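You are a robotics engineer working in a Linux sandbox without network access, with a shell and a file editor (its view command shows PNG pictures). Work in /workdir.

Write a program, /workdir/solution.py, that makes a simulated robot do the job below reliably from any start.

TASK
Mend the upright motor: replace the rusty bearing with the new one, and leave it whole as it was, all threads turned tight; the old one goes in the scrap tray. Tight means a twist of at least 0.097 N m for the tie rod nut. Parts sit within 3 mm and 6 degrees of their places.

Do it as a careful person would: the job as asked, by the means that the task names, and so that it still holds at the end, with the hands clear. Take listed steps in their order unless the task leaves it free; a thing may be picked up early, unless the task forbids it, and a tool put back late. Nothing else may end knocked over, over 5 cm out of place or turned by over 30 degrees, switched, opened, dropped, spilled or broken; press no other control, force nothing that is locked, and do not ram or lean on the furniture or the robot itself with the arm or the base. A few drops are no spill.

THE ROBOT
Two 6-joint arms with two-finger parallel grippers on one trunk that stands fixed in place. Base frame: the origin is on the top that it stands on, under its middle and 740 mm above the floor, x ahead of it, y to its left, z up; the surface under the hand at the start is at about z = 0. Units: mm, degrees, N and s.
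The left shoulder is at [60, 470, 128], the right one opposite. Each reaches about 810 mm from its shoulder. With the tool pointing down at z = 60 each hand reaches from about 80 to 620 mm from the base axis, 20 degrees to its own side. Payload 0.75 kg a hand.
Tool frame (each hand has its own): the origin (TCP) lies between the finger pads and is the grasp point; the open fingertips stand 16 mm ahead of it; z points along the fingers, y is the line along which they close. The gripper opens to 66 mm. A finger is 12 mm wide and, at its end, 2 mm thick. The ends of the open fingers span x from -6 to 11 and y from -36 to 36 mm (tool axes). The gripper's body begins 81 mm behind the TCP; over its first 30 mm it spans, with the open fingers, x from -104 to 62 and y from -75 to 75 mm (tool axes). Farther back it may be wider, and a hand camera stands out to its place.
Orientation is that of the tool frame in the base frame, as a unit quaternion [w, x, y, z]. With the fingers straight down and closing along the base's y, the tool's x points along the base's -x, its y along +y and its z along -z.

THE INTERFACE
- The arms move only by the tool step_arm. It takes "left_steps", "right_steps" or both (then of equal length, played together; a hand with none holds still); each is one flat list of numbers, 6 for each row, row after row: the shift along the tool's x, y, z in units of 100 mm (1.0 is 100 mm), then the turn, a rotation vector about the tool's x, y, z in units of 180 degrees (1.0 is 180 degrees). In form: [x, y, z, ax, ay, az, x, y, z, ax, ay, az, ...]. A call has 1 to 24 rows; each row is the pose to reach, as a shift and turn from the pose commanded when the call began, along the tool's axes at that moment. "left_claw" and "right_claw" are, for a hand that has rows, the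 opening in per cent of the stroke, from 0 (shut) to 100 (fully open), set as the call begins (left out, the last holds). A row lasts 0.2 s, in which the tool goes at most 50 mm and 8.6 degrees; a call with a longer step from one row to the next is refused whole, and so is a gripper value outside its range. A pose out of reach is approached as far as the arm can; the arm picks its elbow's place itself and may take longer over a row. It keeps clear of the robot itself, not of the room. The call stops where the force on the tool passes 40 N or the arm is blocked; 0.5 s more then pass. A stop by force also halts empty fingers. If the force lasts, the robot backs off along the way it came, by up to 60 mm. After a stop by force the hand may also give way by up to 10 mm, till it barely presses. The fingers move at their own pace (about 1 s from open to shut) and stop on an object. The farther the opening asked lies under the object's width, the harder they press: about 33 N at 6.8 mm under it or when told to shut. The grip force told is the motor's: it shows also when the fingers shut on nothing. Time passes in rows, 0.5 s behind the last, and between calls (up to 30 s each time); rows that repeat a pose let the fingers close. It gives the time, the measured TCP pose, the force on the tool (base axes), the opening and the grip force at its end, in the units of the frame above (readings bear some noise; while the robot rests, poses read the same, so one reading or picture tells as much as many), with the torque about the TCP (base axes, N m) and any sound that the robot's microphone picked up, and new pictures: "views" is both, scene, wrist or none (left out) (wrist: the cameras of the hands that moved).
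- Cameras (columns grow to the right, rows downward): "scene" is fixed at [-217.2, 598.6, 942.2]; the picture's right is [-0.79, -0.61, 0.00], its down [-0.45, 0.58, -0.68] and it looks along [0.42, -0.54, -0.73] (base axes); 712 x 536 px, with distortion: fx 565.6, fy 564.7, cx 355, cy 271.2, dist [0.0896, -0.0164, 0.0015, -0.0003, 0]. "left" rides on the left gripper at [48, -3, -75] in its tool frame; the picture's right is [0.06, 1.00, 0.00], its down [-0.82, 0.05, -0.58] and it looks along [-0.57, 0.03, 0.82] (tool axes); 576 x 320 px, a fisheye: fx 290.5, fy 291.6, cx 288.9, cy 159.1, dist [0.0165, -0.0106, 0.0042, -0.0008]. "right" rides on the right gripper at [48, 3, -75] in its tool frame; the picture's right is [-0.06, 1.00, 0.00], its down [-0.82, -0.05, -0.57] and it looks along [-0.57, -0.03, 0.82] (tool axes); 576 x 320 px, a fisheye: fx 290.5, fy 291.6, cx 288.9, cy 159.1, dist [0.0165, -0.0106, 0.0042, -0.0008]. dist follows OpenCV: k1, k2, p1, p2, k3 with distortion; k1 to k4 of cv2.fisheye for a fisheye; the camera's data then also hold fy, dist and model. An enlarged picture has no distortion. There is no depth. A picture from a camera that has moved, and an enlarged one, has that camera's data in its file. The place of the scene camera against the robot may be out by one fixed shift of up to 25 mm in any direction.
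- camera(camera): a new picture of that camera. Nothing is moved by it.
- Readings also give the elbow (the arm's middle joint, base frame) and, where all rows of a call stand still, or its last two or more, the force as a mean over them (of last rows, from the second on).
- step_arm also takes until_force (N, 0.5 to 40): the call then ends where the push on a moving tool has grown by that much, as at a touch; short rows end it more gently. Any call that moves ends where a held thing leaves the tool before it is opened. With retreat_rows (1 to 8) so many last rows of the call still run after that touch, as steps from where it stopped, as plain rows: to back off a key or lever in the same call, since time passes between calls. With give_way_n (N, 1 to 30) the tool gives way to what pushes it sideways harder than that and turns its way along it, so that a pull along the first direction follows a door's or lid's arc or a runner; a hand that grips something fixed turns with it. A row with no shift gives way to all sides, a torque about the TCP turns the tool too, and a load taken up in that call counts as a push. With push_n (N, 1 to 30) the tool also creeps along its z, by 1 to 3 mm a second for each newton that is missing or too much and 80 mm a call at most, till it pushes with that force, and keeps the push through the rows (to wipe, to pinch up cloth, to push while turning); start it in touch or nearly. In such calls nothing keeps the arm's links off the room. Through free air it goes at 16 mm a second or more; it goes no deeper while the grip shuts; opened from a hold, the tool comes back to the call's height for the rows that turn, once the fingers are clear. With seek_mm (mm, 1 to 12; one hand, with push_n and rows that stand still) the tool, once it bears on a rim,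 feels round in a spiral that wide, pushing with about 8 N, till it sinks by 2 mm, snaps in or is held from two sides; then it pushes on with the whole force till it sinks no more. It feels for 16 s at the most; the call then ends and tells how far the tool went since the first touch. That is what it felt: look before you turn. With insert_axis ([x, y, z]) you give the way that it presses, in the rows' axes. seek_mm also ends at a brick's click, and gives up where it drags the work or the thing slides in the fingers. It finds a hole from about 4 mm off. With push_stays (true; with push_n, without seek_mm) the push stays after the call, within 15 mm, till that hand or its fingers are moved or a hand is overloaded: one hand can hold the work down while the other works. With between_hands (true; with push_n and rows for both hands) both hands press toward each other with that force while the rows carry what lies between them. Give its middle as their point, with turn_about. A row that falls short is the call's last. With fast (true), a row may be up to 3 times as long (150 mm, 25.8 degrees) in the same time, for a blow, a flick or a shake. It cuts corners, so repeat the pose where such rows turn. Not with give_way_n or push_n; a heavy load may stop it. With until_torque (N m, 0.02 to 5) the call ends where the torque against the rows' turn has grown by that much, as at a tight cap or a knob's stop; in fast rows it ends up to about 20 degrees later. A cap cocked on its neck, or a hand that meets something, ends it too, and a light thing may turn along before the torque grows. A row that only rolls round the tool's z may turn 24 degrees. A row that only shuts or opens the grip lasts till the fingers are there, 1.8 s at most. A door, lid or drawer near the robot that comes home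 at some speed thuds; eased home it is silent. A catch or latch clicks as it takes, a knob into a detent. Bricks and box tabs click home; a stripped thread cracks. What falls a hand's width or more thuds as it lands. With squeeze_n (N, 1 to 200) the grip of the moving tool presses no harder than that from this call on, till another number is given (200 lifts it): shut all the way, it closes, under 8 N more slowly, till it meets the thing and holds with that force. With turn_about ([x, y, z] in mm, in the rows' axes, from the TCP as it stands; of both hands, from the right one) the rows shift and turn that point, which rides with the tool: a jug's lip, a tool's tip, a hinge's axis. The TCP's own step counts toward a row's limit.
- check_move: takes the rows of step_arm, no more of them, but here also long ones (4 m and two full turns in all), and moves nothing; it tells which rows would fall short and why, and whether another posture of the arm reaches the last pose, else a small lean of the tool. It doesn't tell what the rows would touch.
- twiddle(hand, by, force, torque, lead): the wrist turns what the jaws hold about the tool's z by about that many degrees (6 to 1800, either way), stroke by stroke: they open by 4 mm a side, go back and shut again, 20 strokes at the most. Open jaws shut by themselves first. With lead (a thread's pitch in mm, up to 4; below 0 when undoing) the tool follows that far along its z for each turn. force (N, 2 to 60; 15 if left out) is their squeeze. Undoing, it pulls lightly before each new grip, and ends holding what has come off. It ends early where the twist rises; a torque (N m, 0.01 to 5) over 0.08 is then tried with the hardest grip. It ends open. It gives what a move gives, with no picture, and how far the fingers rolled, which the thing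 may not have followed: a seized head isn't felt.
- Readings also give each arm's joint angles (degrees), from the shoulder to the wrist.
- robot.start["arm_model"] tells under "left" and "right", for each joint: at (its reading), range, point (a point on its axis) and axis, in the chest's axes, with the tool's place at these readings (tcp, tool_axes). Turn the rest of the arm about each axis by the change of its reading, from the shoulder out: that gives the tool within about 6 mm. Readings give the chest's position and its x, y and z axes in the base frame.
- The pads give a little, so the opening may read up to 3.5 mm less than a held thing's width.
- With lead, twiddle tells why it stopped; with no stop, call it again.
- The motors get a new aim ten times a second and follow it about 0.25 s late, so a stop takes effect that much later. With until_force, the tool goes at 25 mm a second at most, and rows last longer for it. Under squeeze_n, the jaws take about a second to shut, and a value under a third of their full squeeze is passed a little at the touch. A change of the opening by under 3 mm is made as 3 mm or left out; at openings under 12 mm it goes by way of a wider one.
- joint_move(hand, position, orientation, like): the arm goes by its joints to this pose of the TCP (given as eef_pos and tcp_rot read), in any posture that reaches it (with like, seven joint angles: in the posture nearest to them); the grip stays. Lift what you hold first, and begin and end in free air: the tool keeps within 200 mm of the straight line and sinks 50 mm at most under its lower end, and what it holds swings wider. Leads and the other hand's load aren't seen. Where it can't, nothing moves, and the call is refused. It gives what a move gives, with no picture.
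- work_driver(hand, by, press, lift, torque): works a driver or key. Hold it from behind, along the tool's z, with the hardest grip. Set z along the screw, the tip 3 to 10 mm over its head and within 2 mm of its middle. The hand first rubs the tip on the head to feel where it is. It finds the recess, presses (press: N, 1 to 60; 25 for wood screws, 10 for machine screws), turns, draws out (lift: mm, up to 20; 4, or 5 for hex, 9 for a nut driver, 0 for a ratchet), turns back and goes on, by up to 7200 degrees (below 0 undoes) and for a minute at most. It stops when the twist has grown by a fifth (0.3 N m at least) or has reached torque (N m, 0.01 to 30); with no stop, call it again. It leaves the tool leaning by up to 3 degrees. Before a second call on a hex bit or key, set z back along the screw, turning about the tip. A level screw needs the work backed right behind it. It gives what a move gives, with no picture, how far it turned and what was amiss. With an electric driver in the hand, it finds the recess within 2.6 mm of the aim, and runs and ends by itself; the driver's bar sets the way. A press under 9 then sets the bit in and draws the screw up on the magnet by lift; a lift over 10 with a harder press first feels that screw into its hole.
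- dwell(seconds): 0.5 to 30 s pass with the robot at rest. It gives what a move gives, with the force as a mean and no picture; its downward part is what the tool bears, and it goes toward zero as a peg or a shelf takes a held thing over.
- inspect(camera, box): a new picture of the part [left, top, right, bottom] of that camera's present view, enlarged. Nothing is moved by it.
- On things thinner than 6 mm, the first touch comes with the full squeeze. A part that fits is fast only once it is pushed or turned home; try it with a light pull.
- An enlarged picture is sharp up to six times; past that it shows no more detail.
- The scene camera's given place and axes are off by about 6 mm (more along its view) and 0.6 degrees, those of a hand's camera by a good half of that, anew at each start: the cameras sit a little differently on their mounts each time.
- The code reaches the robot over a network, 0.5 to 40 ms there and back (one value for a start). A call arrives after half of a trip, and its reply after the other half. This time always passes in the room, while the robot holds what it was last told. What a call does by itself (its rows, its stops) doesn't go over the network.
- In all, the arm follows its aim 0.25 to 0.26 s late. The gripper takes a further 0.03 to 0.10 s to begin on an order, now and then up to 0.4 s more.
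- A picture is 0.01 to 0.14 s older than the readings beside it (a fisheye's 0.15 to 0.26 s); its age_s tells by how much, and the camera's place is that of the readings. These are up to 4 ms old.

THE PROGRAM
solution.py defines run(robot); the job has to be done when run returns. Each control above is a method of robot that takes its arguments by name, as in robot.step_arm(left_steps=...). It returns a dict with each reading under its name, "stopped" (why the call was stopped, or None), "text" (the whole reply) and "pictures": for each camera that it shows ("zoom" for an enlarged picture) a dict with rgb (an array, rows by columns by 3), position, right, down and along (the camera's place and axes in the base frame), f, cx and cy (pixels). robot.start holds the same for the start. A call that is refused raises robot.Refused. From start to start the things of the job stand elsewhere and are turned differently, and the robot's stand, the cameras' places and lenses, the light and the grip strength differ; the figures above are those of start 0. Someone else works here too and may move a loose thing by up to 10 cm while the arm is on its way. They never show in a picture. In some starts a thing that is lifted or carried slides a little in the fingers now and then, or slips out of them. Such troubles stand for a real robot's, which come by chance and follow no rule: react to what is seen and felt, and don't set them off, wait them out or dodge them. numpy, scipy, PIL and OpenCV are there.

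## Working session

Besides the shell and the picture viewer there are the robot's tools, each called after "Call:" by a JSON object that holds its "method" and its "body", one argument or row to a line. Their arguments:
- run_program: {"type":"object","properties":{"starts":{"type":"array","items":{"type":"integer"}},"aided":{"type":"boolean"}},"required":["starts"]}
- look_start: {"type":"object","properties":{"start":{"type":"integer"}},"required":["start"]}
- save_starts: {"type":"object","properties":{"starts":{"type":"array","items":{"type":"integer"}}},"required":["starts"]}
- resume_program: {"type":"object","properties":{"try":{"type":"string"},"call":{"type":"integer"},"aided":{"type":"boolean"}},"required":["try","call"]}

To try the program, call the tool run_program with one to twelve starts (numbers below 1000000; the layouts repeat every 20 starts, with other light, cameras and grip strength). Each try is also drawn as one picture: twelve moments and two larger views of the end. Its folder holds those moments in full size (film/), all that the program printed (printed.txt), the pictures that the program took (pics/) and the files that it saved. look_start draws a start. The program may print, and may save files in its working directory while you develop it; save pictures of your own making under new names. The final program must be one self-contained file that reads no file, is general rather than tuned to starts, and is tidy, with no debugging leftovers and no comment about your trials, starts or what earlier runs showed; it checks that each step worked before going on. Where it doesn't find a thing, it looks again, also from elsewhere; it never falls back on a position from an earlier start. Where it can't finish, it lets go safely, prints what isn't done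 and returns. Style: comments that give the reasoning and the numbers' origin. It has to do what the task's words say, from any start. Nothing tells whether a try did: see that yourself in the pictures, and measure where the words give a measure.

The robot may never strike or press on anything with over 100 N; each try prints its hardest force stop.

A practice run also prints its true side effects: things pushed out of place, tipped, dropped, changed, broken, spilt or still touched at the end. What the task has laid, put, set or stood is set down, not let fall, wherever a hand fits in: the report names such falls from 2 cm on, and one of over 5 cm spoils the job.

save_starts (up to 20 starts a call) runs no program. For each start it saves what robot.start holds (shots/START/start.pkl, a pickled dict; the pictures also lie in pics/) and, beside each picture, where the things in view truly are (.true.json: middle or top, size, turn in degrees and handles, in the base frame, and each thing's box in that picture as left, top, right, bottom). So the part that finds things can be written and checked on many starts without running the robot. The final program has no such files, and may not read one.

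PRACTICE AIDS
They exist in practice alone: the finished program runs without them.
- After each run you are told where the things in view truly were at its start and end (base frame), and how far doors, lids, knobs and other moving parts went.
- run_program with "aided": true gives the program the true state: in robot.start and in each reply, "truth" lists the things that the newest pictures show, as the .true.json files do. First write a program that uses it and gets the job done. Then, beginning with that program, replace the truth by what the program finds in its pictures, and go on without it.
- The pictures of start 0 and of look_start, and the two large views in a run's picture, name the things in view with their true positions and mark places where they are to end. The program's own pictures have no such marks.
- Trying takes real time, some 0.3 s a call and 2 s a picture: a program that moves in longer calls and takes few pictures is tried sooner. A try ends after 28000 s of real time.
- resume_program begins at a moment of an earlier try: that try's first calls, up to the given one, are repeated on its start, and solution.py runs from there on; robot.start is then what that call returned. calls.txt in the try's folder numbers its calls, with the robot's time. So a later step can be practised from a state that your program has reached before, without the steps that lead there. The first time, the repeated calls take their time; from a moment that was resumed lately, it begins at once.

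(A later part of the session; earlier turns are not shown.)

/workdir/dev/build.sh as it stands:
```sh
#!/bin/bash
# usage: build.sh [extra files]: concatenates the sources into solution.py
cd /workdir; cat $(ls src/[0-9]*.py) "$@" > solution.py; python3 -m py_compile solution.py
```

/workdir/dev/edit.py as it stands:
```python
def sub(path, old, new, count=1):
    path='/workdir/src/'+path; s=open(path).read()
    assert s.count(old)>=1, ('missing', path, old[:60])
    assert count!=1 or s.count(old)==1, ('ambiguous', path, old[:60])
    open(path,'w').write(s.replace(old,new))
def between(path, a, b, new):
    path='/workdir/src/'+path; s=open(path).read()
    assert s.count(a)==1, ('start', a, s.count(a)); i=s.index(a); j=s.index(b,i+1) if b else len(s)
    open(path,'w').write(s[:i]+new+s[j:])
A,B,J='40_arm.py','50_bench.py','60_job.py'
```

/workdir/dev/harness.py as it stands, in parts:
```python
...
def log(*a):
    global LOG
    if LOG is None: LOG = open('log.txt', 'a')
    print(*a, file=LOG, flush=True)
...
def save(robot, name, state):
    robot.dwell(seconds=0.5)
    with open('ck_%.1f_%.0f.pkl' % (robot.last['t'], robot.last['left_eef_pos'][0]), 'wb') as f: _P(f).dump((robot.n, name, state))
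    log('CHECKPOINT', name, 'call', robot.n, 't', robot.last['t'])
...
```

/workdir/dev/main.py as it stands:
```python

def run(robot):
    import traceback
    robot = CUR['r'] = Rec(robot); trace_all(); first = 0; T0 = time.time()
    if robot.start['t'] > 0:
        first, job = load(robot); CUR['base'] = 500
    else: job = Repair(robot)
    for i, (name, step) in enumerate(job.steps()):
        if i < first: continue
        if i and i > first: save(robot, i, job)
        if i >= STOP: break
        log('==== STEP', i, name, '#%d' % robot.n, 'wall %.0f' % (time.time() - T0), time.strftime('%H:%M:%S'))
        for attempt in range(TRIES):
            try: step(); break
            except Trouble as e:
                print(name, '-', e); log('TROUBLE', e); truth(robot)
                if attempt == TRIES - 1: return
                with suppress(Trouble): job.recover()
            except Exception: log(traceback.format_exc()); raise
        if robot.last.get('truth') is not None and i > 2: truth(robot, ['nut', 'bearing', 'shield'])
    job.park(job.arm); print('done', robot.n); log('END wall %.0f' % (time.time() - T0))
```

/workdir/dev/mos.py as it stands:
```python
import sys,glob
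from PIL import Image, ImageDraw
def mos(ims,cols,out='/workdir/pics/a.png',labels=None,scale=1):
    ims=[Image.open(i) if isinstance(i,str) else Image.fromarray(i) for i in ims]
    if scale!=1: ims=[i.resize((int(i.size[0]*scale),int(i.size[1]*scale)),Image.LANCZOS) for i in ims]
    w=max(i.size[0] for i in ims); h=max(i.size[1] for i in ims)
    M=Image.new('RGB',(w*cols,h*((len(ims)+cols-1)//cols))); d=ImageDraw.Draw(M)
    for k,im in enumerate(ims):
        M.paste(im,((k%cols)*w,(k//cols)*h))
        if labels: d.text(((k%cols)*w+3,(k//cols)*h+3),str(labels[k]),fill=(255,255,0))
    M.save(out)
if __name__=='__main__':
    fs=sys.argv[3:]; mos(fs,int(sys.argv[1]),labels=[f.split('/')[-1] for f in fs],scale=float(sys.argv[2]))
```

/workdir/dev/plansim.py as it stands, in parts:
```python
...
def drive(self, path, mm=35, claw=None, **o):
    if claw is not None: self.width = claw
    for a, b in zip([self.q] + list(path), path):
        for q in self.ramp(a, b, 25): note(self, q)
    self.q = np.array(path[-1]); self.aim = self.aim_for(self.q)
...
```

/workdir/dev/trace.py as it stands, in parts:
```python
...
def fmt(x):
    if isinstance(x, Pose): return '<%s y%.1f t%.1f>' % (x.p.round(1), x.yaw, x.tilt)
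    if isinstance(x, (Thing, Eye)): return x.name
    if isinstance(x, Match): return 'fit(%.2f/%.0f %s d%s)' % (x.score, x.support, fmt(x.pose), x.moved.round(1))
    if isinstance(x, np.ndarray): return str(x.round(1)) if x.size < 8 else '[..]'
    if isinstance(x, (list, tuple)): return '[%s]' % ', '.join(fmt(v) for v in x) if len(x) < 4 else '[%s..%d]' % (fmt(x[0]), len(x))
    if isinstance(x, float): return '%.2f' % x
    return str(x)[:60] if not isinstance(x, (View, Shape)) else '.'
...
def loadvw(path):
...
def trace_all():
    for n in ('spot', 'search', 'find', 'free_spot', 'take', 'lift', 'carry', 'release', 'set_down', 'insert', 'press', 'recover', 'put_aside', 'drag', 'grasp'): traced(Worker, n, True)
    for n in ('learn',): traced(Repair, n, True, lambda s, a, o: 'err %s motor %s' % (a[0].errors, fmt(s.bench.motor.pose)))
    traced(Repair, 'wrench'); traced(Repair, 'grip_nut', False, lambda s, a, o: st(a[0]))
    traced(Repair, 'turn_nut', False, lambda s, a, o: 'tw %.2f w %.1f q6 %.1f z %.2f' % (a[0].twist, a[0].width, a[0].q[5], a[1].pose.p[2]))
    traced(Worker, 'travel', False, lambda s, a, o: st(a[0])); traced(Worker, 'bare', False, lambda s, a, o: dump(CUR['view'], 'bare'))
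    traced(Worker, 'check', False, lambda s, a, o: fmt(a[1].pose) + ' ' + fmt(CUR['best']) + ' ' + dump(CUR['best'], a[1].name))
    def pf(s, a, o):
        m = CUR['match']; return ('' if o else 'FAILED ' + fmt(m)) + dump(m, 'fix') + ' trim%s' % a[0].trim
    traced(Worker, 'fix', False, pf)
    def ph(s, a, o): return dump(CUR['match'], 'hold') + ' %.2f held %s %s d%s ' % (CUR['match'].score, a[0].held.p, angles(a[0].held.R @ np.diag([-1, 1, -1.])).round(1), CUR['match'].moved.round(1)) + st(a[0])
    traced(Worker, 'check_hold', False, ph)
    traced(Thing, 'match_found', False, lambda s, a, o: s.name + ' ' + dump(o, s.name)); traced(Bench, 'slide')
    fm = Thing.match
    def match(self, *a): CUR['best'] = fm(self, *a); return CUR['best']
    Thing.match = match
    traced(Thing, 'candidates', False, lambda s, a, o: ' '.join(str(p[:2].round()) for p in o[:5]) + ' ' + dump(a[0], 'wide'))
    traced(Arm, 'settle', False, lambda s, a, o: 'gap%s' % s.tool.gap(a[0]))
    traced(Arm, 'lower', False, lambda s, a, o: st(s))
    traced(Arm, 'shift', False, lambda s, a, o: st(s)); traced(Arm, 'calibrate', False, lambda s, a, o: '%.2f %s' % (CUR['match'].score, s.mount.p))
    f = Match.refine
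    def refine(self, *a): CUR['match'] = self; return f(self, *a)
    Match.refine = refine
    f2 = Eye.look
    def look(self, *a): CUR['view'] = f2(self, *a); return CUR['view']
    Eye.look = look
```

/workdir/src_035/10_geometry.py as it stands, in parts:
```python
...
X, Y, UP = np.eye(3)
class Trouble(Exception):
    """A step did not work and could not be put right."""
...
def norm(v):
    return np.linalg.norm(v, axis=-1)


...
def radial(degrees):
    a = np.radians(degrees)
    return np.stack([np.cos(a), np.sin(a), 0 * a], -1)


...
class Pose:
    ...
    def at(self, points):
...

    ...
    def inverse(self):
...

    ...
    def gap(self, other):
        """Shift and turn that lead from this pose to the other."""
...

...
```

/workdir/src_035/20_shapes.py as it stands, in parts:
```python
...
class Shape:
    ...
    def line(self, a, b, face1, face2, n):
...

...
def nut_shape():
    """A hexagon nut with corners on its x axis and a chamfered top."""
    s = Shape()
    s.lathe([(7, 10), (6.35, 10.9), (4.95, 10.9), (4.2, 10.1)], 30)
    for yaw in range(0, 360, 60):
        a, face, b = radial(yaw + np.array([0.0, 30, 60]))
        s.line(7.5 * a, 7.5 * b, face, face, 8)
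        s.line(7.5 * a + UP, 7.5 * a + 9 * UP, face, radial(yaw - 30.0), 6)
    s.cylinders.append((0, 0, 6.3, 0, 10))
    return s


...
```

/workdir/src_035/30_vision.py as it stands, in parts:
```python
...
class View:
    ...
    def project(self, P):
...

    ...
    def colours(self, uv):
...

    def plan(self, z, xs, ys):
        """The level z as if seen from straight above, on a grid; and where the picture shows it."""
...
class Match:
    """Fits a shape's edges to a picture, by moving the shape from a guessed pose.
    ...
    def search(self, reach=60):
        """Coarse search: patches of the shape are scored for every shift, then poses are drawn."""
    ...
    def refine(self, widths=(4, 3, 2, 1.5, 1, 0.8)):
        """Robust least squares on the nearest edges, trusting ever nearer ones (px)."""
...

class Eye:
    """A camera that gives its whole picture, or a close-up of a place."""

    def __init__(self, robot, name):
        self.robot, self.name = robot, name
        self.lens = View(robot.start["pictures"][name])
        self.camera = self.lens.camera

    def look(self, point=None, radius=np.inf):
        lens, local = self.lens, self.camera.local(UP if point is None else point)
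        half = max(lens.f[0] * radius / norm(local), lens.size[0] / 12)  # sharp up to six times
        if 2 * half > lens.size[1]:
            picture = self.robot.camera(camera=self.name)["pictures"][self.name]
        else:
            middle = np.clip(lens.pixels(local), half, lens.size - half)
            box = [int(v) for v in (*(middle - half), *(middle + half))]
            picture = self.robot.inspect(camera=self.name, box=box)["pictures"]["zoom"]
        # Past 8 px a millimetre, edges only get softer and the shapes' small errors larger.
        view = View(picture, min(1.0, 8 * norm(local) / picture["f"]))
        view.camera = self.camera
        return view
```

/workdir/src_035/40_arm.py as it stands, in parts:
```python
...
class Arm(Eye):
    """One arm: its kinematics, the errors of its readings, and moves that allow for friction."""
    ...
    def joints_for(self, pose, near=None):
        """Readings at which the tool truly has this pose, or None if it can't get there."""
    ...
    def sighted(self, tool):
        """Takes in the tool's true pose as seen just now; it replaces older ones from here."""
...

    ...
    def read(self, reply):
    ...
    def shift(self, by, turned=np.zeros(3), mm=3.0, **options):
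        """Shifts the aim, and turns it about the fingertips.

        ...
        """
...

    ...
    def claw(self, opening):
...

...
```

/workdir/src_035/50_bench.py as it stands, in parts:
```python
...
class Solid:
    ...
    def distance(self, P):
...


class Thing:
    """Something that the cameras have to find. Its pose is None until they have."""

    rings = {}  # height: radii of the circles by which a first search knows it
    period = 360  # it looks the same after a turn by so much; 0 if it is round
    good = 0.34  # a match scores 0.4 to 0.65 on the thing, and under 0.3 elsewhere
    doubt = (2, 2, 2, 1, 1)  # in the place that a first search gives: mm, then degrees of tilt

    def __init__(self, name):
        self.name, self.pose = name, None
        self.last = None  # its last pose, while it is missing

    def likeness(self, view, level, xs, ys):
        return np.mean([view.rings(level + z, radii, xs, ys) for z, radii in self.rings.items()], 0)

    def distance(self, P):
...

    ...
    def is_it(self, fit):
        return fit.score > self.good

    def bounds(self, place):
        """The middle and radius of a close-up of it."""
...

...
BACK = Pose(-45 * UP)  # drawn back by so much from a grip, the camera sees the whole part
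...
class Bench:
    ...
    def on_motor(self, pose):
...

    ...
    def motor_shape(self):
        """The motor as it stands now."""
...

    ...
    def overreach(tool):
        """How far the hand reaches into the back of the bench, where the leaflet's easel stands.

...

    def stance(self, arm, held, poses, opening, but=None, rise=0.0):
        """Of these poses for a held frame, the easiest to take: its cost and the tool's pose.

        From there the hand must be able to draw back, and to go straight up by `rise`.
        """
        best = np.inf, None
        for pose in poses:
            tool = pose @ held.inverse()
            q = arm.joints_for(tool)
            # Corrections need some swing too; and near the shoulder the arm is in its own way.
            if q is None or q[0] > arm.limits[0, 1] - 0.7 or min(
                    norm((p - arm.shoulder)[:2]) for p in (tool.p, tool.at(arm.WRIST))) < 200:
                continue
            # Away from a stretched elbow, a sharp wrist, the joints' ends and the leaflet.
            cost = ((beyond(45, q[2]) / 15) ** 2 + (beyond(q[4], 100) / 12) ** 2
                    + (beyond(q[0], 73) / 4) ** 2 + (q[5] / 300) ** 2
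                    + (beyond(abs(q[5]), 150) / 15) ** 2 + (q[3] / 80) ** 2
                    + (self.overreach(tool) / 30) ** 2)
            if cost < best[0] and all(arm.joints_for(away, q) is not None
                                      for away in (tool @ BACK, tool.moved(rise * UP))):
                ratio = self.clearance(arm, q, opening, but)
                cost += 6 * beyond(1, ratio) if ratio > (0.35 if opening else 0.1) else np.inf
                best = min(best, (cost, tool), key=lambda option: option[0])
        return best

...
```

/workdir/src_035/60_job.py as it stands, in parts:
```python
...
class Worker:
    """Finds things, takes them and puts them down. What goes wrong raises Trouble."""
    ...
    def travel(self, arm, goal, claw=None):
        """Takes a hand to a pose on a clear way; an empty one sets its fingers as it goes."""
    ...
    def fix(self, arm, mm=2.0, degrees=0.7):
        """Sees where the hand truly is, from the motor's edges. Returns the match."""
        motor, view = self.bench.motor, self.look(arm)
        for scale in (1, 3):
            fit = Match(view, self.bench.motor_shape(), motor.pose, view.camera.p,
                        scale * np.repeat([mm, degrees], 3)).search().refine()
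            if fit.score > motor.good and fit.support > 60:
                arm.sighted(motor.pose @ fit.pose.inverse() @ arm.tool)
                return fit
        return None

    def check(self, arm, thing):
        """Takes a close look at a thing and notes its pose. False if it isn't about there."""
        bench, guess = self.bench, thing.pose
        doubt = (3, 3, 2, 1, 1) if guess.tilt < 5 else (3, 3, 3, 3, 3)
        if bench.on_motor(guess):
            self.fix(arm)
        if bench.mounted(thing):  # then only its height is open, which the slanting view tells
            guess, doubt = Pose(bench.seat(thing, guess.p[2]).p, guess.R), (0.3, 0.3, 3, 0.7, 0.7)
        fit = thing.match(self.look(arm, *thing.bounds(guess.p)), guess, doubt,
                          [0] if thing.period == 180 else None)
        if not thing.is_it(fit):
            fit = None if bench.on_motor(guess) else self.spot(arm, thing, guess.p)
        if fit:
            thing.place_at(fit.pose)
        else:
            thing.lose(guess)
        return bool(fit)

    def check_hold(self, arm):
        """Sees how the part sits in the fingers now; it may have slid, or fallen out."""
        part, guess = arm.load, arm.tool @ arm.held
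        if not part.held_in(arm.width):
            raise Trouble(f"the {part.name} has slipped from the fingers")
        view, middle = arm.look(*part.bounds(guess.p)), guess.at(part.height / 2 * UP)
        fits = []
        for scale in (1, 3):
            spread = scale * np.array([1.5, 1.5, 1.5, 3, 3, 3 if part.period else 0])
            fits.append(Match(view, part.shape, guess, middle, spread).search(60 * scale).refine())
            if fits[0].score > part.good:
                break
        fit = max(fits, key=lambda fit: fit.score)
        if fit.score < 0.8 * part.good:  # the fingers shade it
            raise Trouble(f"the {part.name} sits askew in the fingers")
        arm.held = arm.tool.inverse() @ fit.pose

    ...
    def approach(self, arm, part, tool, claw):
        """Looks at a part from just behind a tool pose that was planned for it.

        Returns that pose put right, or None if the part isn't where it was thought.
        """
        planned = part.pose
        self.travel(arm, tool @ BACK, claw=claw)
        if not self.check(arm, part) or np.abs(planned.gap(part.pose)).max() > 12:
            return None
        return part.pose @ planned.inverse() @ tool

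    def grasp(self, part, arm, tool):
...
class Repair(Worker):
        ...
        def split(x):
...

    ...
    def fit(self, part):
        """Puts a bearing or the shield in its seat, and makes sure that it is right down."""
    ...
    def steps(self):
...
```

```bash
cd /workdir; python3 - <<'EOF'
exec(open('/workdir/dev/edit.py').read())
sub('20_shapes.py', """        s.line(7.5 * a + UP, 7.5 * a + 9 * UP, face, radial(yaw - 30.0), 6)
""", """        s.line(7.5 * a + UP, 7.5 * a + 9 * UP, face, radial(yaw - 30.0), 6)
        for e in (a, b):  # seen from above, only the far corners of the top tell its turn
            s.line(7.5 * e + 9.3 * UP, 3 * e + 3.9 * face + 10.1 * UP, *[UP / 4 - face] * 2, 3)
""")
EOF
ls runs/035_start8 | grep -v '^v[0-9]' | head -30; sed -n 388,396p runs/035_start8/calls.txt | cut -c1-300; f(){ sed -E 's/stops so far: [0-9]+, the hardest at [0-9]+ N( \/ )?//' runs/035_start$1/log.txt | grep -vE "CALL.*-> $"; }; for k in 2 8 9; do f $k | grep -B5 -A22 "held thing left" | grep -v TRUE | grep -v '^ *!' | cut -c1-260 | head -22; echo; done
```

```text
calls.txt
ck_100.4_282.pkl
ck_118.7_263.pkl
ck_255.3_130.pkl
ck_415.8_246.pkl
ck_450.7_212.pkl
ck_496.6_283.pkl
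ck_570.5_207.pkl
ck_638.6_210.pkl
ck_824.8_205.pkl
ck_88.0_282.pkl
ck_98.9_282.pkl
film
film.png
log.txt
pics
printed.txt
solution.py
388 580.7 s step_arm
389 583.0 s step_arm
390 584.0 s dwell
391 584.0 s camera
392 586.7 s step_arm
393 586.7 s camera
394 587.7 s dwell
395 588.7 s dwell
396 589.8 s step_arm
   check_hold(right) -> None v080 0.46 held [ 0.69  0.25 20.43] [  1.7 -20.1 -15.4] d[-0.1  1.2  1.9  1.6  3.4  0. ] q[73.9 22.2 99.  28.4 63.9 77.7] lag[-0.15 -1.71 -0.83  0.04 -0.    0.22] F[0] w33.7 tip[ 89.8 -36.6  28.7] foot<[ 87.5 -35.7  24.9] y0.0 t4.0>
 < grasp -> True  (10c 0.6s)
< take -> right  (30c 65.0s)
> insert(right)  #346
 > carry(right, [<[204.7 100.3 135. ] y0.5 t0.0>..24], 27.00)  #346
   CALL 347 step_arm {} -> stopped in row 5 (right hand): the held thing left the tool; the commanded pose is now the measured one
TROUBLE the right arm was stopped: stopped in row 5 (right hand): the held thing left the tool; the commanded pose is now the measured one
> recover()  #348
> find(new bearing)  #352
 > search(new bearing)  #352
  travel(right, <[ 172.8 -167.3  191.5] y-60.0 t5.0>) -> None q[ 71.5  -4.9 102.3  -3.   87.4 -46.2] lag[-0.22 -1.06 -0.14 -0.16 -0.05 -0.07] F[1. 7. 2.] w66.0 tip[ 172.4 -168.7  176.2] (2c 0.1s)
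  > spot(right, new bearing)  #354
   candidates(., [-50, -520], [520, 520], 0.00) -> [[ 88.2 -63.6   0. ]..31] [ 88. -64.] [228. -90.] [333. -98.] [  56. -207.] [191. -52.] v081 (0c 0.1s)
   match_found(., [ 88.2 -63.6   0. ]) -> fit(0.67/158 <[ 87.  -63.1  -0.4] y0.0 t0.3> d[-1.2  0.6 -0.4 -0.2 -0.2 -0. ]) new bearing v082 (0c 0.8s)
  < spot -> fit(0.67/158 <[ 87.  -63.1  -0.4] y0.0 t0.3> d[-1.2  0.6 -0.4 -0.2 -0.2 -0. ])  (3c 0.9s)
 < search -> [right, fit(0.67/158 <[ 87.  -63.1  -0.4] y0.0 t0.3> d[-1.2  0.6 -0.4 -0.2 -0.2 -0. ])]  (5c 1.0s)
> take(new bearing, [<[204.7 100.3 135. ] y0.5 t0.0>..24])  #357
 > find(new bearing)  #357
 > grasp(new bearing, right, <[ 93.7 -64.9  18.7] y164.9 t20.0>)  #357
  travel(right, <[108.5 -68.9  61. ] y164.9 t20.0>) -> None q[ 72.7  15.9 103.9  23.2  64.5  79.5] lag[ 0.17 -0.45  0.19  0.43 -0.24 -0.56] F[0. 1. 2.] w52.0 tip[106.  -67.3  45.7] (2c 0.1s)
  check(right, new bearing) -> True <[ 87.4 -62.3   0.7] y-0.1 t0.0> fit(0.48/100 <[ 87.4 -62.3   0.7] y-0.1 t0.7> d[ 0.3  0.8  0.7  0.1 -0.7 -0. ]) v083 (2c 0.2s)

   check_hold(left) -> None v086 0.51 held [ 1.94 -0.04 28.8 ] [-0.3 -0.4 -0.3] d[ 0.  -0.3 -0.2 -0.1 -0.4  0.1] q[ 48.4 -12.2 141.   -0.6  54.9  -5.8] lag[-0.19 -0.88 -1.07  0.14  0.31 -0.18] F[0] w46.5 tip[207.8 303.4  30.2] foot<[206.6 305.3  17.4] y-59.9 t
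 < grasp -> True  (9c 0.5s)
< take -> left  (9c 0.5s)
> insert(left)  #391
 > carry(left, [<[206.1  99.9 125. ] y-0.1 t0.0>], 39.00)  #391
   CALL 392 step_arm {} -> stopped in row 7 (left hand): the held thing left the tool; the commanded pose is now the measured one
TROUBLE the left arm was stopped: stopped in row 7 (left hand): the held thing left the tool; the commanded pose is now the measured one
> recover()  #393
> find(end shield)  #397
 > search(end shield)  #397
  travel(left, <[268.3 411.9 225.5] y60.0 t15.0>) -> None q[ 29.3 -28.1 118.7 -15.3  91.5 -84.6] lag[-0.23  0.02 -0.05 -0.38 -0.15 -0.34] F[ 2. -1.  3.] w66.0 tip[270.  415.  209.1] (2c 0.0s)
  > spot(left, end shield)  #399
   candidates(., [-50, -520], [520, 520], 0.00) -> [[209.6 307.    0. ], [204.2 103.6   0. ], [418.4 379.2   0. ]] [210. 307.] [204. 104.] [418. 379.] v087 (0c 0.1s)
   match_found(., [209.6 307.    0. ]) -> fit(0.58/327 <[208.  306.2  -1. ] y120.9 t0.2> d[-1.7 -0.8 -1.   0.  -0.2  0.9]) end shield v088 (0c 10.0s)
  < spot -> fit(0.58/327 <[208.  306.2  -1. ] y120.9 t0.2> d[-1.7 -0.8 -1.   0.  -0.2  0.9])  (3c 10.1s)
 < search -> [left, fit(0.58/327 <[208.  306.2  -1. ] y120.9 t0.2> d[-1.7 -0.8 -1.   0.  -0.2  0.9])]  (5c 10.2s)
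> take(end shield, [<[206.1  99.9 125. ] y-0.1 t0.0>])  #402
 > find(end shield)  #402
 > grasp(end shield, left, <[209.5 303.6  29.5] y120.9 t0.0>)  #402
  travel(left, <[209.5 303.6  74.5] y120.9 t0.0>) -> None q[ 47.8 -17.1 138.9  -0.8  60.4  -5.3] lag[ 0.14  0.12 -0.11  0.16 -0.19  0.05] F[ 2. -0.  3.] w66.0 tip[210.  305.   58.4] (1c 0.1s)
  check(left, end shield) -> True <[207.5 306.6   0. ] y-59.1 t0.0> fit(0.56/251 <[207.5 306.6  -0.7] y-59.1 t0.3> d[-0.4  0.3 -0.7  0.3  0.  -0. ]) v089 (2c 0.2s)

   check_hold(right) -> None v095 0.46 held [ 0.34 -0.84 17.53] [  4.1 -16.6   0.4] d[-1.3 -1.4 -0.1  3.  -2.3  0. ] q[ 53.7 -13.1 146.2 -20.   51.8 -63.9] lag[ 0.   -0.6  -0.9   0.09  0.3  -0.47] F[0] w33.6 tip[ 225.8 -344.7   21.9] foot<[ 226.9 -344.7   20.6
 < grasp -> True  (29c 0.7s)
< take -> right  (54c 4.8s)
> insert(right)  #413
 > carry(right, [<[204.  100.5 135. ] y0.1 t0.0>..24], 27.00)  #413
   CALL 414 step_arm {} -> stopped in row 4 (right hand): the held thing left the tool; the commanded pose is now the measured one
TROUBLE the right arm was stopped: stopped in row 4 (right hand): the held thing left the tool; the commanded pose is now the measured one
> recover()  #415
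> find(new bearing)  #419
 > search(new bearing)  #419
  travel(right, <[ 292.1 -448.2  219.4] y-60.0 t15.0>) -> None q[ 18.  -27.7 120.  -14.5  84.1 -97.2] lag[-0.42  0.3  -1.56  0.12  0.23 -0.44] F[-5.  1. -3.] w65.9 tip[ 293.2 -451.5  201.6] (2c 0.0s)
  > spot(right, new bearing)  #421
   candidates(., [-50, -520], [520, 520], 0.00) -> [[ 227.6 -346.3    0. ]..15] [ 228. -346.] [ 216. -154.] [ 153. -244.] [  26. -277.] [  86. -251.] v096 (0c 0.1s)
   match_found(., [ 227.6 -346.3    0. ]) -> fit(0.64/150 <[ 226.5 -346.5   -0.4] y-0.0 t0.4> d[-1.1 -0.1 -0.4 -0.4  0.   0. ]) new bearing v097 (0c 0.8s)
  < spot -> fit(0.64/150 <[ 226.5 -346.5   -0.4] y-0.0 t0.4> d[-1.1 -0.1 -0.4 -0.4  0.   0. ])  (3c 1.0s)
 < search -> [right, fit(0.64/150 <[ 226.5 -346.5   -0.4] y-0.0 t0.4> d[-1.1 -0.1 -0.4 -0.4  0.   0. ])]  (5c 1.1s)
> take(new bearing, [<[204.  100.5 135. ] y0.1 t0.0>..24])  #424
 > find(new bearing)  #424
 > grasp(new bearing, right, <[ 222.1 -342.1   18.9] y-45.1 t16.0>)  #424
  travel(right, <[ 213.4 -333.3   62.2] y-45.1 t16.0>) -> None q[ 57.1 -17.2 143.9 -18.1  57.9 -63.2] lag[-0.02 -0.29  0.05 -0.32  0.04 -0.07] F[0. 0. 2.] w52.1 tip[ 216.8 -335.1   46.2] (1c 0.0s)
  check(right, new bearing) -> True <[ 227.6 -345.7    0. ] y134.9 t0.0> fit(0.44/92 <[ 227.6 -345.7   -0.5] y134.7 t0.2> d[ 1.1  0.8 -0.5  0.1  0.2 -0. ]) v098 (2c 0.3s)
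```

```bash
cd /workdir; cat > /tmp/col.py <<'EOF'
exec(open('/workdir/dev/lib.py').read()); exec(open('/workdir/dev/trace.py').read())
import glob
run = sys.argv[1]
for d in sorted(glob.glob(f'/workdir/runs/{run}_start*'), key=lambda d: int(d.split('start')[1])):
    out = {}
    for kind in ('rusty', 'new'):
        out[kind] = []
        for f in sorted(glob.glob(d + f'/v*_{kind}_bearing.vw')):
            v, pose = loadvw(f)
            face = np.multiply.outer((9.4, 12.6, 16), radial(np.arange(0, 360, 15))) + 11 * UP
            c = np.median(v.colours(v.project(pose.at(face))), (0, 1))
            out[kind].append('%.2f' % (c[0] / c[1]))
    print(d[-8:], 'rusty', ' '.join(out['rusty']), '| new', ' '.join(out['new']))
EOF
python3 /tmp/col.py 035; cat > dev/scores.py <<'EOF'
import re, sys, glob, numpy as np
for d in sorted(glob.glob(f'/workdir/runs/{sys.argv[1]}_start*'), key=lambda d: int(d.split('start')[1])):
    t = open(d + '/log.txt').read(); r = []
    for name in ('nut', 'end shield', 'rusty bearing', 'new bearing', 'scrap tray'):
        s = [float(x) for x in re.findall(r'check\(\w+, [\w ]*%s\) -> True <.*?> fit\(([\d.]+)' % name, t)]
        r.append('%s %.2f' % (name[:5], min(s, default=0)))
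    r.append('fix %.2f' % min([float(x) for x in re.findall(r'fix\(.*?\) -> fit\(([\d.]+)', t)], default=0))
    r.append('hold ' + ' '.join(sorted(re.findall(r'check_hold\(\w+\) -> None v\d+ ([\d.]+)', t))[:3]))
    r.append('spot ' + ' '.join(re.findall(r'< spot -> fit\(([\d.]+)', t)))
    r.append('unsettled %d' % len(re.findall(r'settle\(.*-> False', t)))
    print(d.split('/')[-1], ' | '.join(r))
EOF
python3 dev/scores.py 035
```

```text
5_start0 rusty 1.52 1.55 | new 0.95 0.98 1.00 0.93 2.03 2.23 1.01 0.93 0.93 1.04 1.04 1.02 1.02 1.03
5_start1 rusty 1.44 1.47 | new 0.96 1.00 0.99 1.00 0.98
5_start2 rusty 1.46 1.47 | new 0.99 0.92 0.97 1.01 0.99 0.99 0.99 1.00 0.98 0.99 0.99
5_start3 rusty 1.47 1.52 | new 1.00 0.99 1.00 1.00
5_start5 rusty 1.54 1.56 1.60 1.59 | new 1.00 1.02 0.99 0.99
5_start6 rusty 1.52 1.53 | new 1.05 1.06 1.05 0.74 1.01 1.03 1.04 1.05
5_start8 rusty 1.46 1.46 | new 0.98 0.98 0.98 1.00
5_start9 rusty 1.52 1.47 | new 0.97 0.89 0.69 0.96 2.29 2.26 1.00 1.02 1.00 1.00 1.00 1.00 0.95
_start12 rusty 1.52 1.52 | new 1.00 1.00 1.01 1.03
_start14 rusty 1.54 1.55 | new 1.00 1.04 1.04 1.02 1.02 1.02 0.94
_start17 rusty 1.53 1.56 | new 1.01 1.02 1.01 1.02
_start19 rusty 1.51 1.51 | new 1.00 1.01 1.01 1.00 1.00 0.98
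035_start0 nut 0.50 | end s 0.56 | rusty 0.42 | new b 0.46 | scrap 0.57 | fix 0.42 | hold 0.38 0.38 0.47 | spot 0.59 0.59 0.66 0.52 0.50 | unsettled 0
035_start1 nut 0.58 | end s 0.54 | rusty 0.45 | new b 0.41 | scrap 0.55 | fix 0.44 | hold 0.36 0.37 0.42 | spot 0.60 0.58 0.61 0.46 0.64 | unsettled 0
035_start2 nut 0.54 | end s 0.55 | rusty 0.42 | new b 0.47 | scrap 0.62 | fix 0.42 | hold 0.37 0.38 0.46 | spot 0.54 0.52 0.66 0.51 0.56 0.50 0.67 | unsettled 0
035_start3 nut 0.58 | end s 0.54 | rusty 0.45 | new b 0.44 | scrap 0.58 | fix 0.43 | hold 0.41 0.42 0.43 | spot 0.62 0.61 0.64 0.55 0.74 | unsettled 0
035_start5 nut 0.50 | end s 0.50 | rusty 0.39 | new b 0.42 | scrap 0.54 | fix 0.40 | hold 0.32 0.35 0.38 | spot 0.61 0.51 0.53 0.51 0.74 0.50 | unsettled 0
035_start6 nut 0.55 | end s 0.60 | rusty 0.45 | new b 0.45 | scrap 0.42 | fix 0.51 | hold 0.39 0.42 0.43 | spot 0.65 0.65 0.62 0.45 0.68 | unsettled 0
035_start8 nut 0.55 | end s 0.54 | rusty 0.44 | new b 0.53 | scrap 0.63 | fix 0.43 | hold 0.38 0.43 0.50 | spot 0.57 0.59 0.54 0.64 0.69 0.58 | unsettled 0
035_start9 nut 0.54 | end s 0.55 | rusty 0.40 | new b 0.43 | scrap 0.49 | fix 0.50 | hold 0.34 0.38 0.43 | spot 0.64 0.65 0.62 0.39 0.66 0.64 | unsettled 1
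035_start12 nut 0.59 | end s 0.61 | rusty 0.47 | new b 0.48 | scrap 0.61 | fix 0.50 | hold 0.41 0.44 0.44 | spot 0.62 0.66 0.70 0.39 0.67 | unsettled 0
035_start14 nut 0.52 | end s 0.55 | rusty 0.41 | new b 0.42 | scrap 0.68 | fix 0.40 | hold 0.41 0.43 0.44 | spot 0.64 0.51 0.65 0.43 0.68 0.50 | unsettled 1
035_start17 nut 0.53 | end s 0.48 | rusty 0.40 | new b 0.51 | scrap 0.60 | fix 0.39 | hold 0.37 0.38 0.41 | spot 0.67 0.52 0.63 0.56 0.69 0.58 | unsettled 0
035_start19 nut 0.52 | end s 0.51 | rusty 0.46 | new b 0.49 | scrap 0.68 | fix 0.39 | hold 0.36 0.41 0.41 | spot 0.63 0.53 0.66 0.36 0.68 0.63 | unsettled 0
```

```bash
cd /workdir; grep -h -E "match_found" runs/035_start*/log.txt | sed -E 's/.*-> fit\(([0-9.]+)\/([0-9]+) <(\[[^]]*\]).*\) (.*) v[0-9]+.*/\1 \2 \3 \4/' | sort -n | awk '$1<0.5' | head -50; grep -h -B1 -A3 "settle.*False" runs/035_start*/log.txt | grep -v CALL | cut -c1-260
```

```text
0.04 10 [250.4  25.1   3.2] new bearing
0.05 11 [ 172.5 -170.    -0.6] new bearing
0.05 12 [ 139.6 -127.7    1.6] new bearing
0.05 12 [ 242.5 -194.2   -1.1] new bearing
0.05 71 [345.7  63.5   7.2] motor
0.06 14 [ 215.1 -225.5   -0.6] new bearing
0.06 72 [ 304.5 -208.1  -30. ] motor
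0.06 74 [164.5 -67.2   7.7] motor
0.07 79 [ 254.5 -138.4  -26.6] motor
0.07 85 [134.6 -20.8  15.4] motor
0.08 110 [108.9  23.6  35. ] motor
0.08 116 [  23.9 -362.2   -2.8] motor
0.08 116 [83.2 54.2 24.4] motor
0.08 19 [504.7 309.8  -0.6] new bearing
0.09 106 [445.5  56.7 -43.7] motor
0.09 22 [427.5 335.3   2.1] new bearing
0.10 23 [ 408.5 -127.6   -1.8] new bearing
0.10 24 [ 501.  -349.6    0.2] new bearing
0.10 24 [463.4  52.   -1.9] new bearing
0.11 163 [398.8 409.1  27.2] motor
0.11 27 [ 374.7 -223.7    0.1] new bearing
0.11 27 [ 416.2 -146.6   -3.3] new bearing
0.12 183 [399.  168.6  21. ] motor
0.12 40 [ 206.2 -163.7   -0.4] scrap tray
0.14 181 [332.8 490.2  18.7] motor
0.14 22 [504.2 213.9   2.3] new bearing
0.14 34 [447.7 439.1  -1.3] new bearing
0.15 35 [ 485.1 -288.2    1.6] new bearing
0.15 35 [482.5 196.8  -1.5] new bearing
0.16 37 [ 304.7 -129.7   -1.2] new bearing
0.16 38 [ 468.8 -331.     2. ] new bearing
0.17 41 [106.9 178.9   2.4] new bearing
0.18 42 [ 355.7 -365.1    0.5] new bearing
0.18 42 [ 411.3 -352.3    0.5] new bearing
0.34 109 [ 225.8 -142.7   -2.2] scrap tray
0.36 118 [ 248.8 -200.6   -2.3] scrap tray
0.39 127 [ 214.  -124.7   -5.7] scrap tray
0.39 128 [ 255.1 -125.6   -3.1] scrap tray
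0.43 139 [ 244.3 -113.4   -4.2] scrap tray
0.45 144 [ 225.4 -188.8   -5.9] scrap tray
0.46 150 [ 229.1 -323.9   -2.8] scrap tray
 settle(<[203.3  91.8 180.9] y119.1 t16.4>, [-2.8 -0.2 28.3]) -> False gap[-0.09 -0.65  2.85  0.01 -0.09 -0.06] (20c 0.1s)
 lower(<[203.3  91.8 173.9] y119.1 t16.4>, [-2.8 -0.2 28.3]) -> None q[ 71.7  41.4  38.2  14.9  86.5 131.8] lag[ 0.1  -2.05  1.05  0.37 -0.88 -0.08] F[-0. -2. -2.] w46.5 tip[201.5  95.9 158.5] foot<[201.   96.5 146. ] y-0.6 t0.2> (2c 0.0s)
--
  check(right, new bearing) -> True <[ 230.1 -340.2    0. ] y134.9 t0.0> fit(0.43/90 <[ 230.1 -340.2   -0.3] y134.8 t0.3> d[-0.1  0.3 -0.5  0.3  0.1  0. ]) v094 (2c 0.2s)
  settle(<[ 225.7 -335.8   18.9] y-45.1 t16.0>) -> False gap[ 0.71  2.02  2.44  0.02 -0.11  0.45] (20c 0.1s)
  > lift(right, new bearing)  #410
   shift([ 0.  0. 25.]) -> None q[ 53.7 -13.1 146.2 -20.   51.7 -63.9] lag[-0.01 -0.62 -0.96  0.12  0.38 -0.5 ] F[ 0.  1. -5.] w33.6 tip[ 225.7 -344.8   21.7] foot<[ 228.  -343.6   20.6] y134.7 t0.7> (1c 0.0s)
   check_hold(right) -> None v095 0.46 held [ 0.34 -0.84 17.53] [  4.1 -16.6   0.4] d[-1.3 -1.4 -0.1  3.  -2.3  0. ] q[ 53.7 -13.1 146.2 -20.   51.8 -63.9] lag[ 0.   -0.6  -0.9   0.09  0.3  -0.47] F[0] w33.6 tip[ 225.8 -344.7   21.9] foot<[ 226.9 -344.7   20.6
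```

```bash
cd /workdir; python3 - <<'EOF'
exec(open('/workdir/dev/edit.py').read())
sub(J, """        Returns that pose put right, or None if the part isn't where it was thought.
        \"\"\"
        planned = part.pose
        self.travel(arm, tool @ BACK, claw=claw)
        if not self.check(arm, part) or np.abs(planned.gap(part.pose)).max() > 12:
            return None
        return part.pose @ planned.inverse() @ tool
""", """        Returns that pose put right, or None if the part is so far off that it takes a new plan.
        \"\"\"
        planned = part.pose
        self.travel(arm, tool @ BACK, claw=claw)
        if not self.check(arm, part) or np.abs(planned.gap(part.pose)).max() > 12:
            return None
        tool = part.pose @ planned.inverse() @ tool
        return None if arm.joints_for(tool, arm.q) is None else tool
""")
sub(B, """                    + (self.overreach(tool) / 30) ** 2)
""", """                    + (self.overreach(tool) / 30) ** 2
                    + norm(pose.p - poses[0].p) / 10)  # of several places, the first is the best
""")
sub(B, "    good = 0.34  # a match scores 0.4 to 0.65 on the thing, and under 0.3 elsewhere\n", "")
sub(B, "        return fit.score > self.good\n", "        return fit.score > GOOD\n")
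sub('30_vision.py', """class Eye:
""", """GOOD = 0.3  # a match scores 0.35 to 0.7 on its thing, by the sharpness, and under 0.2 elsewhere


def track(view, shape, guess, pivot, spread):
    \"\"\"The best match near a guess. Unless that is clearly right, a wider search has its say.\"\"\"
    near = Match(view, shape, guess, pivot, spread).search().refine()
    if near.score > 1.25 * GOOD:
        return near
    wide = Match(view, shape, guess, pivot, 3 * spread).search(180).refine()
    return wide if wide.score > 1.1 * near.score else near


class Eye:
""")
between(J, "        for scale in (1, 3):\n            fit = Match(view, self.bench.motor_shape()", "    def check(self, arm, thing):", """        fit = track(view, self.bench.motor_shape(), motor.pose, view.camera.p,
                    np.repeat([mm, degrees], 3))
        if fit.score < GOOD or fit.support < 60:
            return None
        arm.sighted(motor.pose @ fit.pose.inverse() @ arm.tool)
        return fit

""")
between(J, "        view, middle = arm.look(*part.bounds(guess.p))", "            raise Trouble(f\"the {part.name} sits askew", """        fit = track(arm.look(*part.bounds(guess.p)), part.shape, guess,
                    guess.at(part.height / 2 * UP),
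                    np.array([1.5, 1.5, 1.5, 3, 3, 3 if part.period else 0]))
        if fit.score < 0.85 * GOOD:  # the fingers shade it
""")
EOF
grep -n "\.good\|track" src/*.py; sed -n '/def fix/,/def free_spot/p' src/60_job.py
```

```text
src/30_vision.py:188:def track(view, shape, guess, pivot, spread):
src/50_bench.py:356:            track = part.pose.p + steps * by + 5 * UP
src/50_bench.py:357:            if track[-1, 0] < 30 or self.distance(track, part).min() < part.radius + 5:
src/60_job.py:120:        fit = track(view, self.bench.motor_shape(), motor.pose, view.camera.p,
src/60_job.py:150:        fit = track(arm.look(*part.bounds(guess.p)), part.shape, guess,
    def fix(self, arm, mm=2.0, degrees=0.7):
        """Sees where the hand truly is, from the motor's edges. Returns the match."""
        motor, view = self.bench.motor, self.look(arm)
        fit = track(view, self.bench.motor_shape(), motor.pose, view.camera.p,
                    np.repeat([mm, degrees], 3))
        if fit.score < GOOD or fit.support < 60:
            return None
        arm.sighted(motor.pose @ fit.pose.inverse() @ arm.tool)
        return fit

    def check(self, arm, thing):
        """Takes a close look at a thing and notes its pose. False if it isn't about there."""
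        bench, guess = self.bench, thing.pose
        doubt = (3, 3, 2, 1, 1) if guess.tilt < 5 else (3, 3, 3, 3, 3)
        if bench.on_motor(guess):
            self.fix(arm)
        if bench.mounted(thing):  # then only its height is open, which the slanting view tells
            guess, doubt = Pose(bench.seat(thing, guess.p[2]).p, guess.R), (0.3, 0.3, 3, 0.7, 0.7)
        fit = thing.match(self.look(arm, *thing.bounds(guess.p)), guess, doubt,
                          [0] if thing.period == 180 else None)
        if not thing.is_it(fit):
            fit = None if bench.on_motor(guess) else self.spot(arm, thing, guess.p)
        if fit:
            thing.place_at(fit.pose)
        else:
            thing.lose(guess)
        return bool(fit)

    def check_hold(self, arm):
        """Sees how the part sits in the fingers now; it may have slid, or fallen out."""
        part, guess = arm.load, arm.tool @ arm.held
        if not part.held_in(arm.width):
            raise Trouble(f"the {part.name} has slipped from the fingers")
        fit = track(arm.look(*part.bounds(guess.p)), part.shape, guess,
                    guess.at(part.height / 2 * UP),
                    np.array([1.5, 1.5, 1.5, 3, 3, 3 if part.period else 0]))
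        if fit.score < 0.85 * GOOD:  # the fingers shade it
            raise Trouble(f"the {part.name} sits askew in the fingers")
        arm.held = arm.tool.inverse() @ fit.pose

    def free_spot(self, part, near, holds):
```

```bash
cd /workdir; python3 - <<'EOF'
exec(open('/workdir/dev/edit.py').read())
sub(B, "            track = part.pose.p + steps", "            path = part.pose.p + steps")
sub(B, "if track[-1, 0] < 30 or self.distance(track, part)", "if path[-1, 0] < 30 or self.distance(path, part)")
s=open('/workdir/dev/trace.py').read()
s=s.replace("    f2 = Eye.look\n", "    global track\n    ft = track\n    def track(*a): CUR['match'] = ft(*a); return CUR['match']\n    f2 = Eye.look\n")
open('/workdir/dev/trace.py','w').write(s)
EOF
cat > dev/inject.py <<'EOF'


# ======== slip injection
def inject(robot, job):
    rng = np.random.default_rng(int(abs(robot.start['left_eef_pos'][0] * 10 + robot.start['right_eef_pos'][1] * 1000)) + SEED)
    todo = {}
    for name, ps in INJECT.items():
        for phase, p in zip(('off', 'on'), ps):
            if rng.random() < p: todo[name, phase] = 0.0 if rng.random() < LOW else rng.uniform(0.05, 0.9)
    log('INJECT', todo)
    carry = Worker.carry
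    def g(self, arm, poses, height):
        part = arm.load; key = part.name, 'off' if self.bench.on_motor(arm.tool @ arm.held) else 'on'
        if key not in todo: return carry(self, arm, poses, height)
        frac = todo.pop(key); drive = Arm.drive
        def cut(s, path, **o):
            Arm.drive = drive
            k = int(frac * len(path))
            if k: drive(s, path[:k], **o)
            else: s.shift(rng.uniform(0, 25) * UP)
            log('TROUBLE INJECTED', key, 'at', fmt(s.tool @ s.held))
            s.claw(part.opening); s.claw(0)
            return 'the held thing left the tool'
        Arm.drive = cut
        try: return carry(self, arm, poses, height)
        finally: Arm.drive = drive
    Worker.carry = g
EOF
python3 - <<'EOF'
s=open('/workdir/dev/main.py').read()
s=s.replace("    for i, (name, step) in enumerate(job.steps()):", "    if 'inject' in globals(): inject(robot, job)\n    for i, (name, step) in enumerate(job.steps()):")
open('/workdir/dev/main.py','w').write(s)
EOF
cat > dev/opt.py <<'EOF'
STOP, TRIES = 10, 5
SEED, LOW = 0, 0.55
INJECT = {'end shield': (0.8, 0.6), 'rusty bearing': (1, 0), 'new bearing': (0, 0.8)}
EOF
dev/build.sh dev/harness.py dev/trace.py dev/inject.py dev/opt.py dev/main.py; python3 dev/plansim.py 1 2 3 17
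```

```text
 2 FAIL ['put the new bearing on: the right arm has no clear way to [104.  22.  50.]'] leaf(136, 'take the first nut off', array([250., 380.,  17.])) cpu74 | end:l0/0.1 end:r16/1.3 bare[150 280] fir:l0/0.0 bare[250 380] sec:l0/0.0 bare[250 340] end:l0/0.1 end:r16/1.3 bare[150 280] end:l0/0.1 rus:l4/1.2 new:- new:- new:- new:r53/7.4
 3 ok leaf(114, 'screw the second nut tight', array([ 211., -118.,   20.])) cpu13 | end:l8/0.2 end:r16/0.6 bare[150 260] fir:l1/0.8 bare[230 180] sec:r8/29.4 bare[ 210 -120] end:l8/0.2 end:r16/0.6 bare[130 260] end:l8/0.2 rus:r16/1.0 new:r16/0.8 new:l8/0.2 end:l8/0.2 fir:l4/0.3 fir:l1/0.8 sec:r12/0.7 sec:r8/28.9
17 ok leaf(122, 'take the end shield off', array([152., 277.,  27.])) cpu14 | end:l4/0.1 end:r24/2.1 bare[150 280] fir:l0/0.0 bare[210 -60] sec:l6/17.2 bare[210 -20] end:l4/0.1 end:r24/2.1 bare[150 280] end:l4/0.1 rus:r20/2.2 new:r20/1.2 new:l4/0.1 end:l4/0.1 fir:l0/0.1 fir:l0/0.0 sec:l12/0.3 sec:l6/16.5
```

```bash
cd /workdir; rm -rf src_036; cp -r src src_036; nohup nice -n 19 sh -c 'for s in 2 3 4 5 6 7; do python3 dev/plansim.py $s 2; done; for s in 2 3; do python3 dev/plansim.py $s 0 1 3 4 5 6 7 8 9 10 11 12 13 14 15 16 17 18 19; done' > /tmp/ps.txt 2>&1 &
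```

```text
(no output)
```

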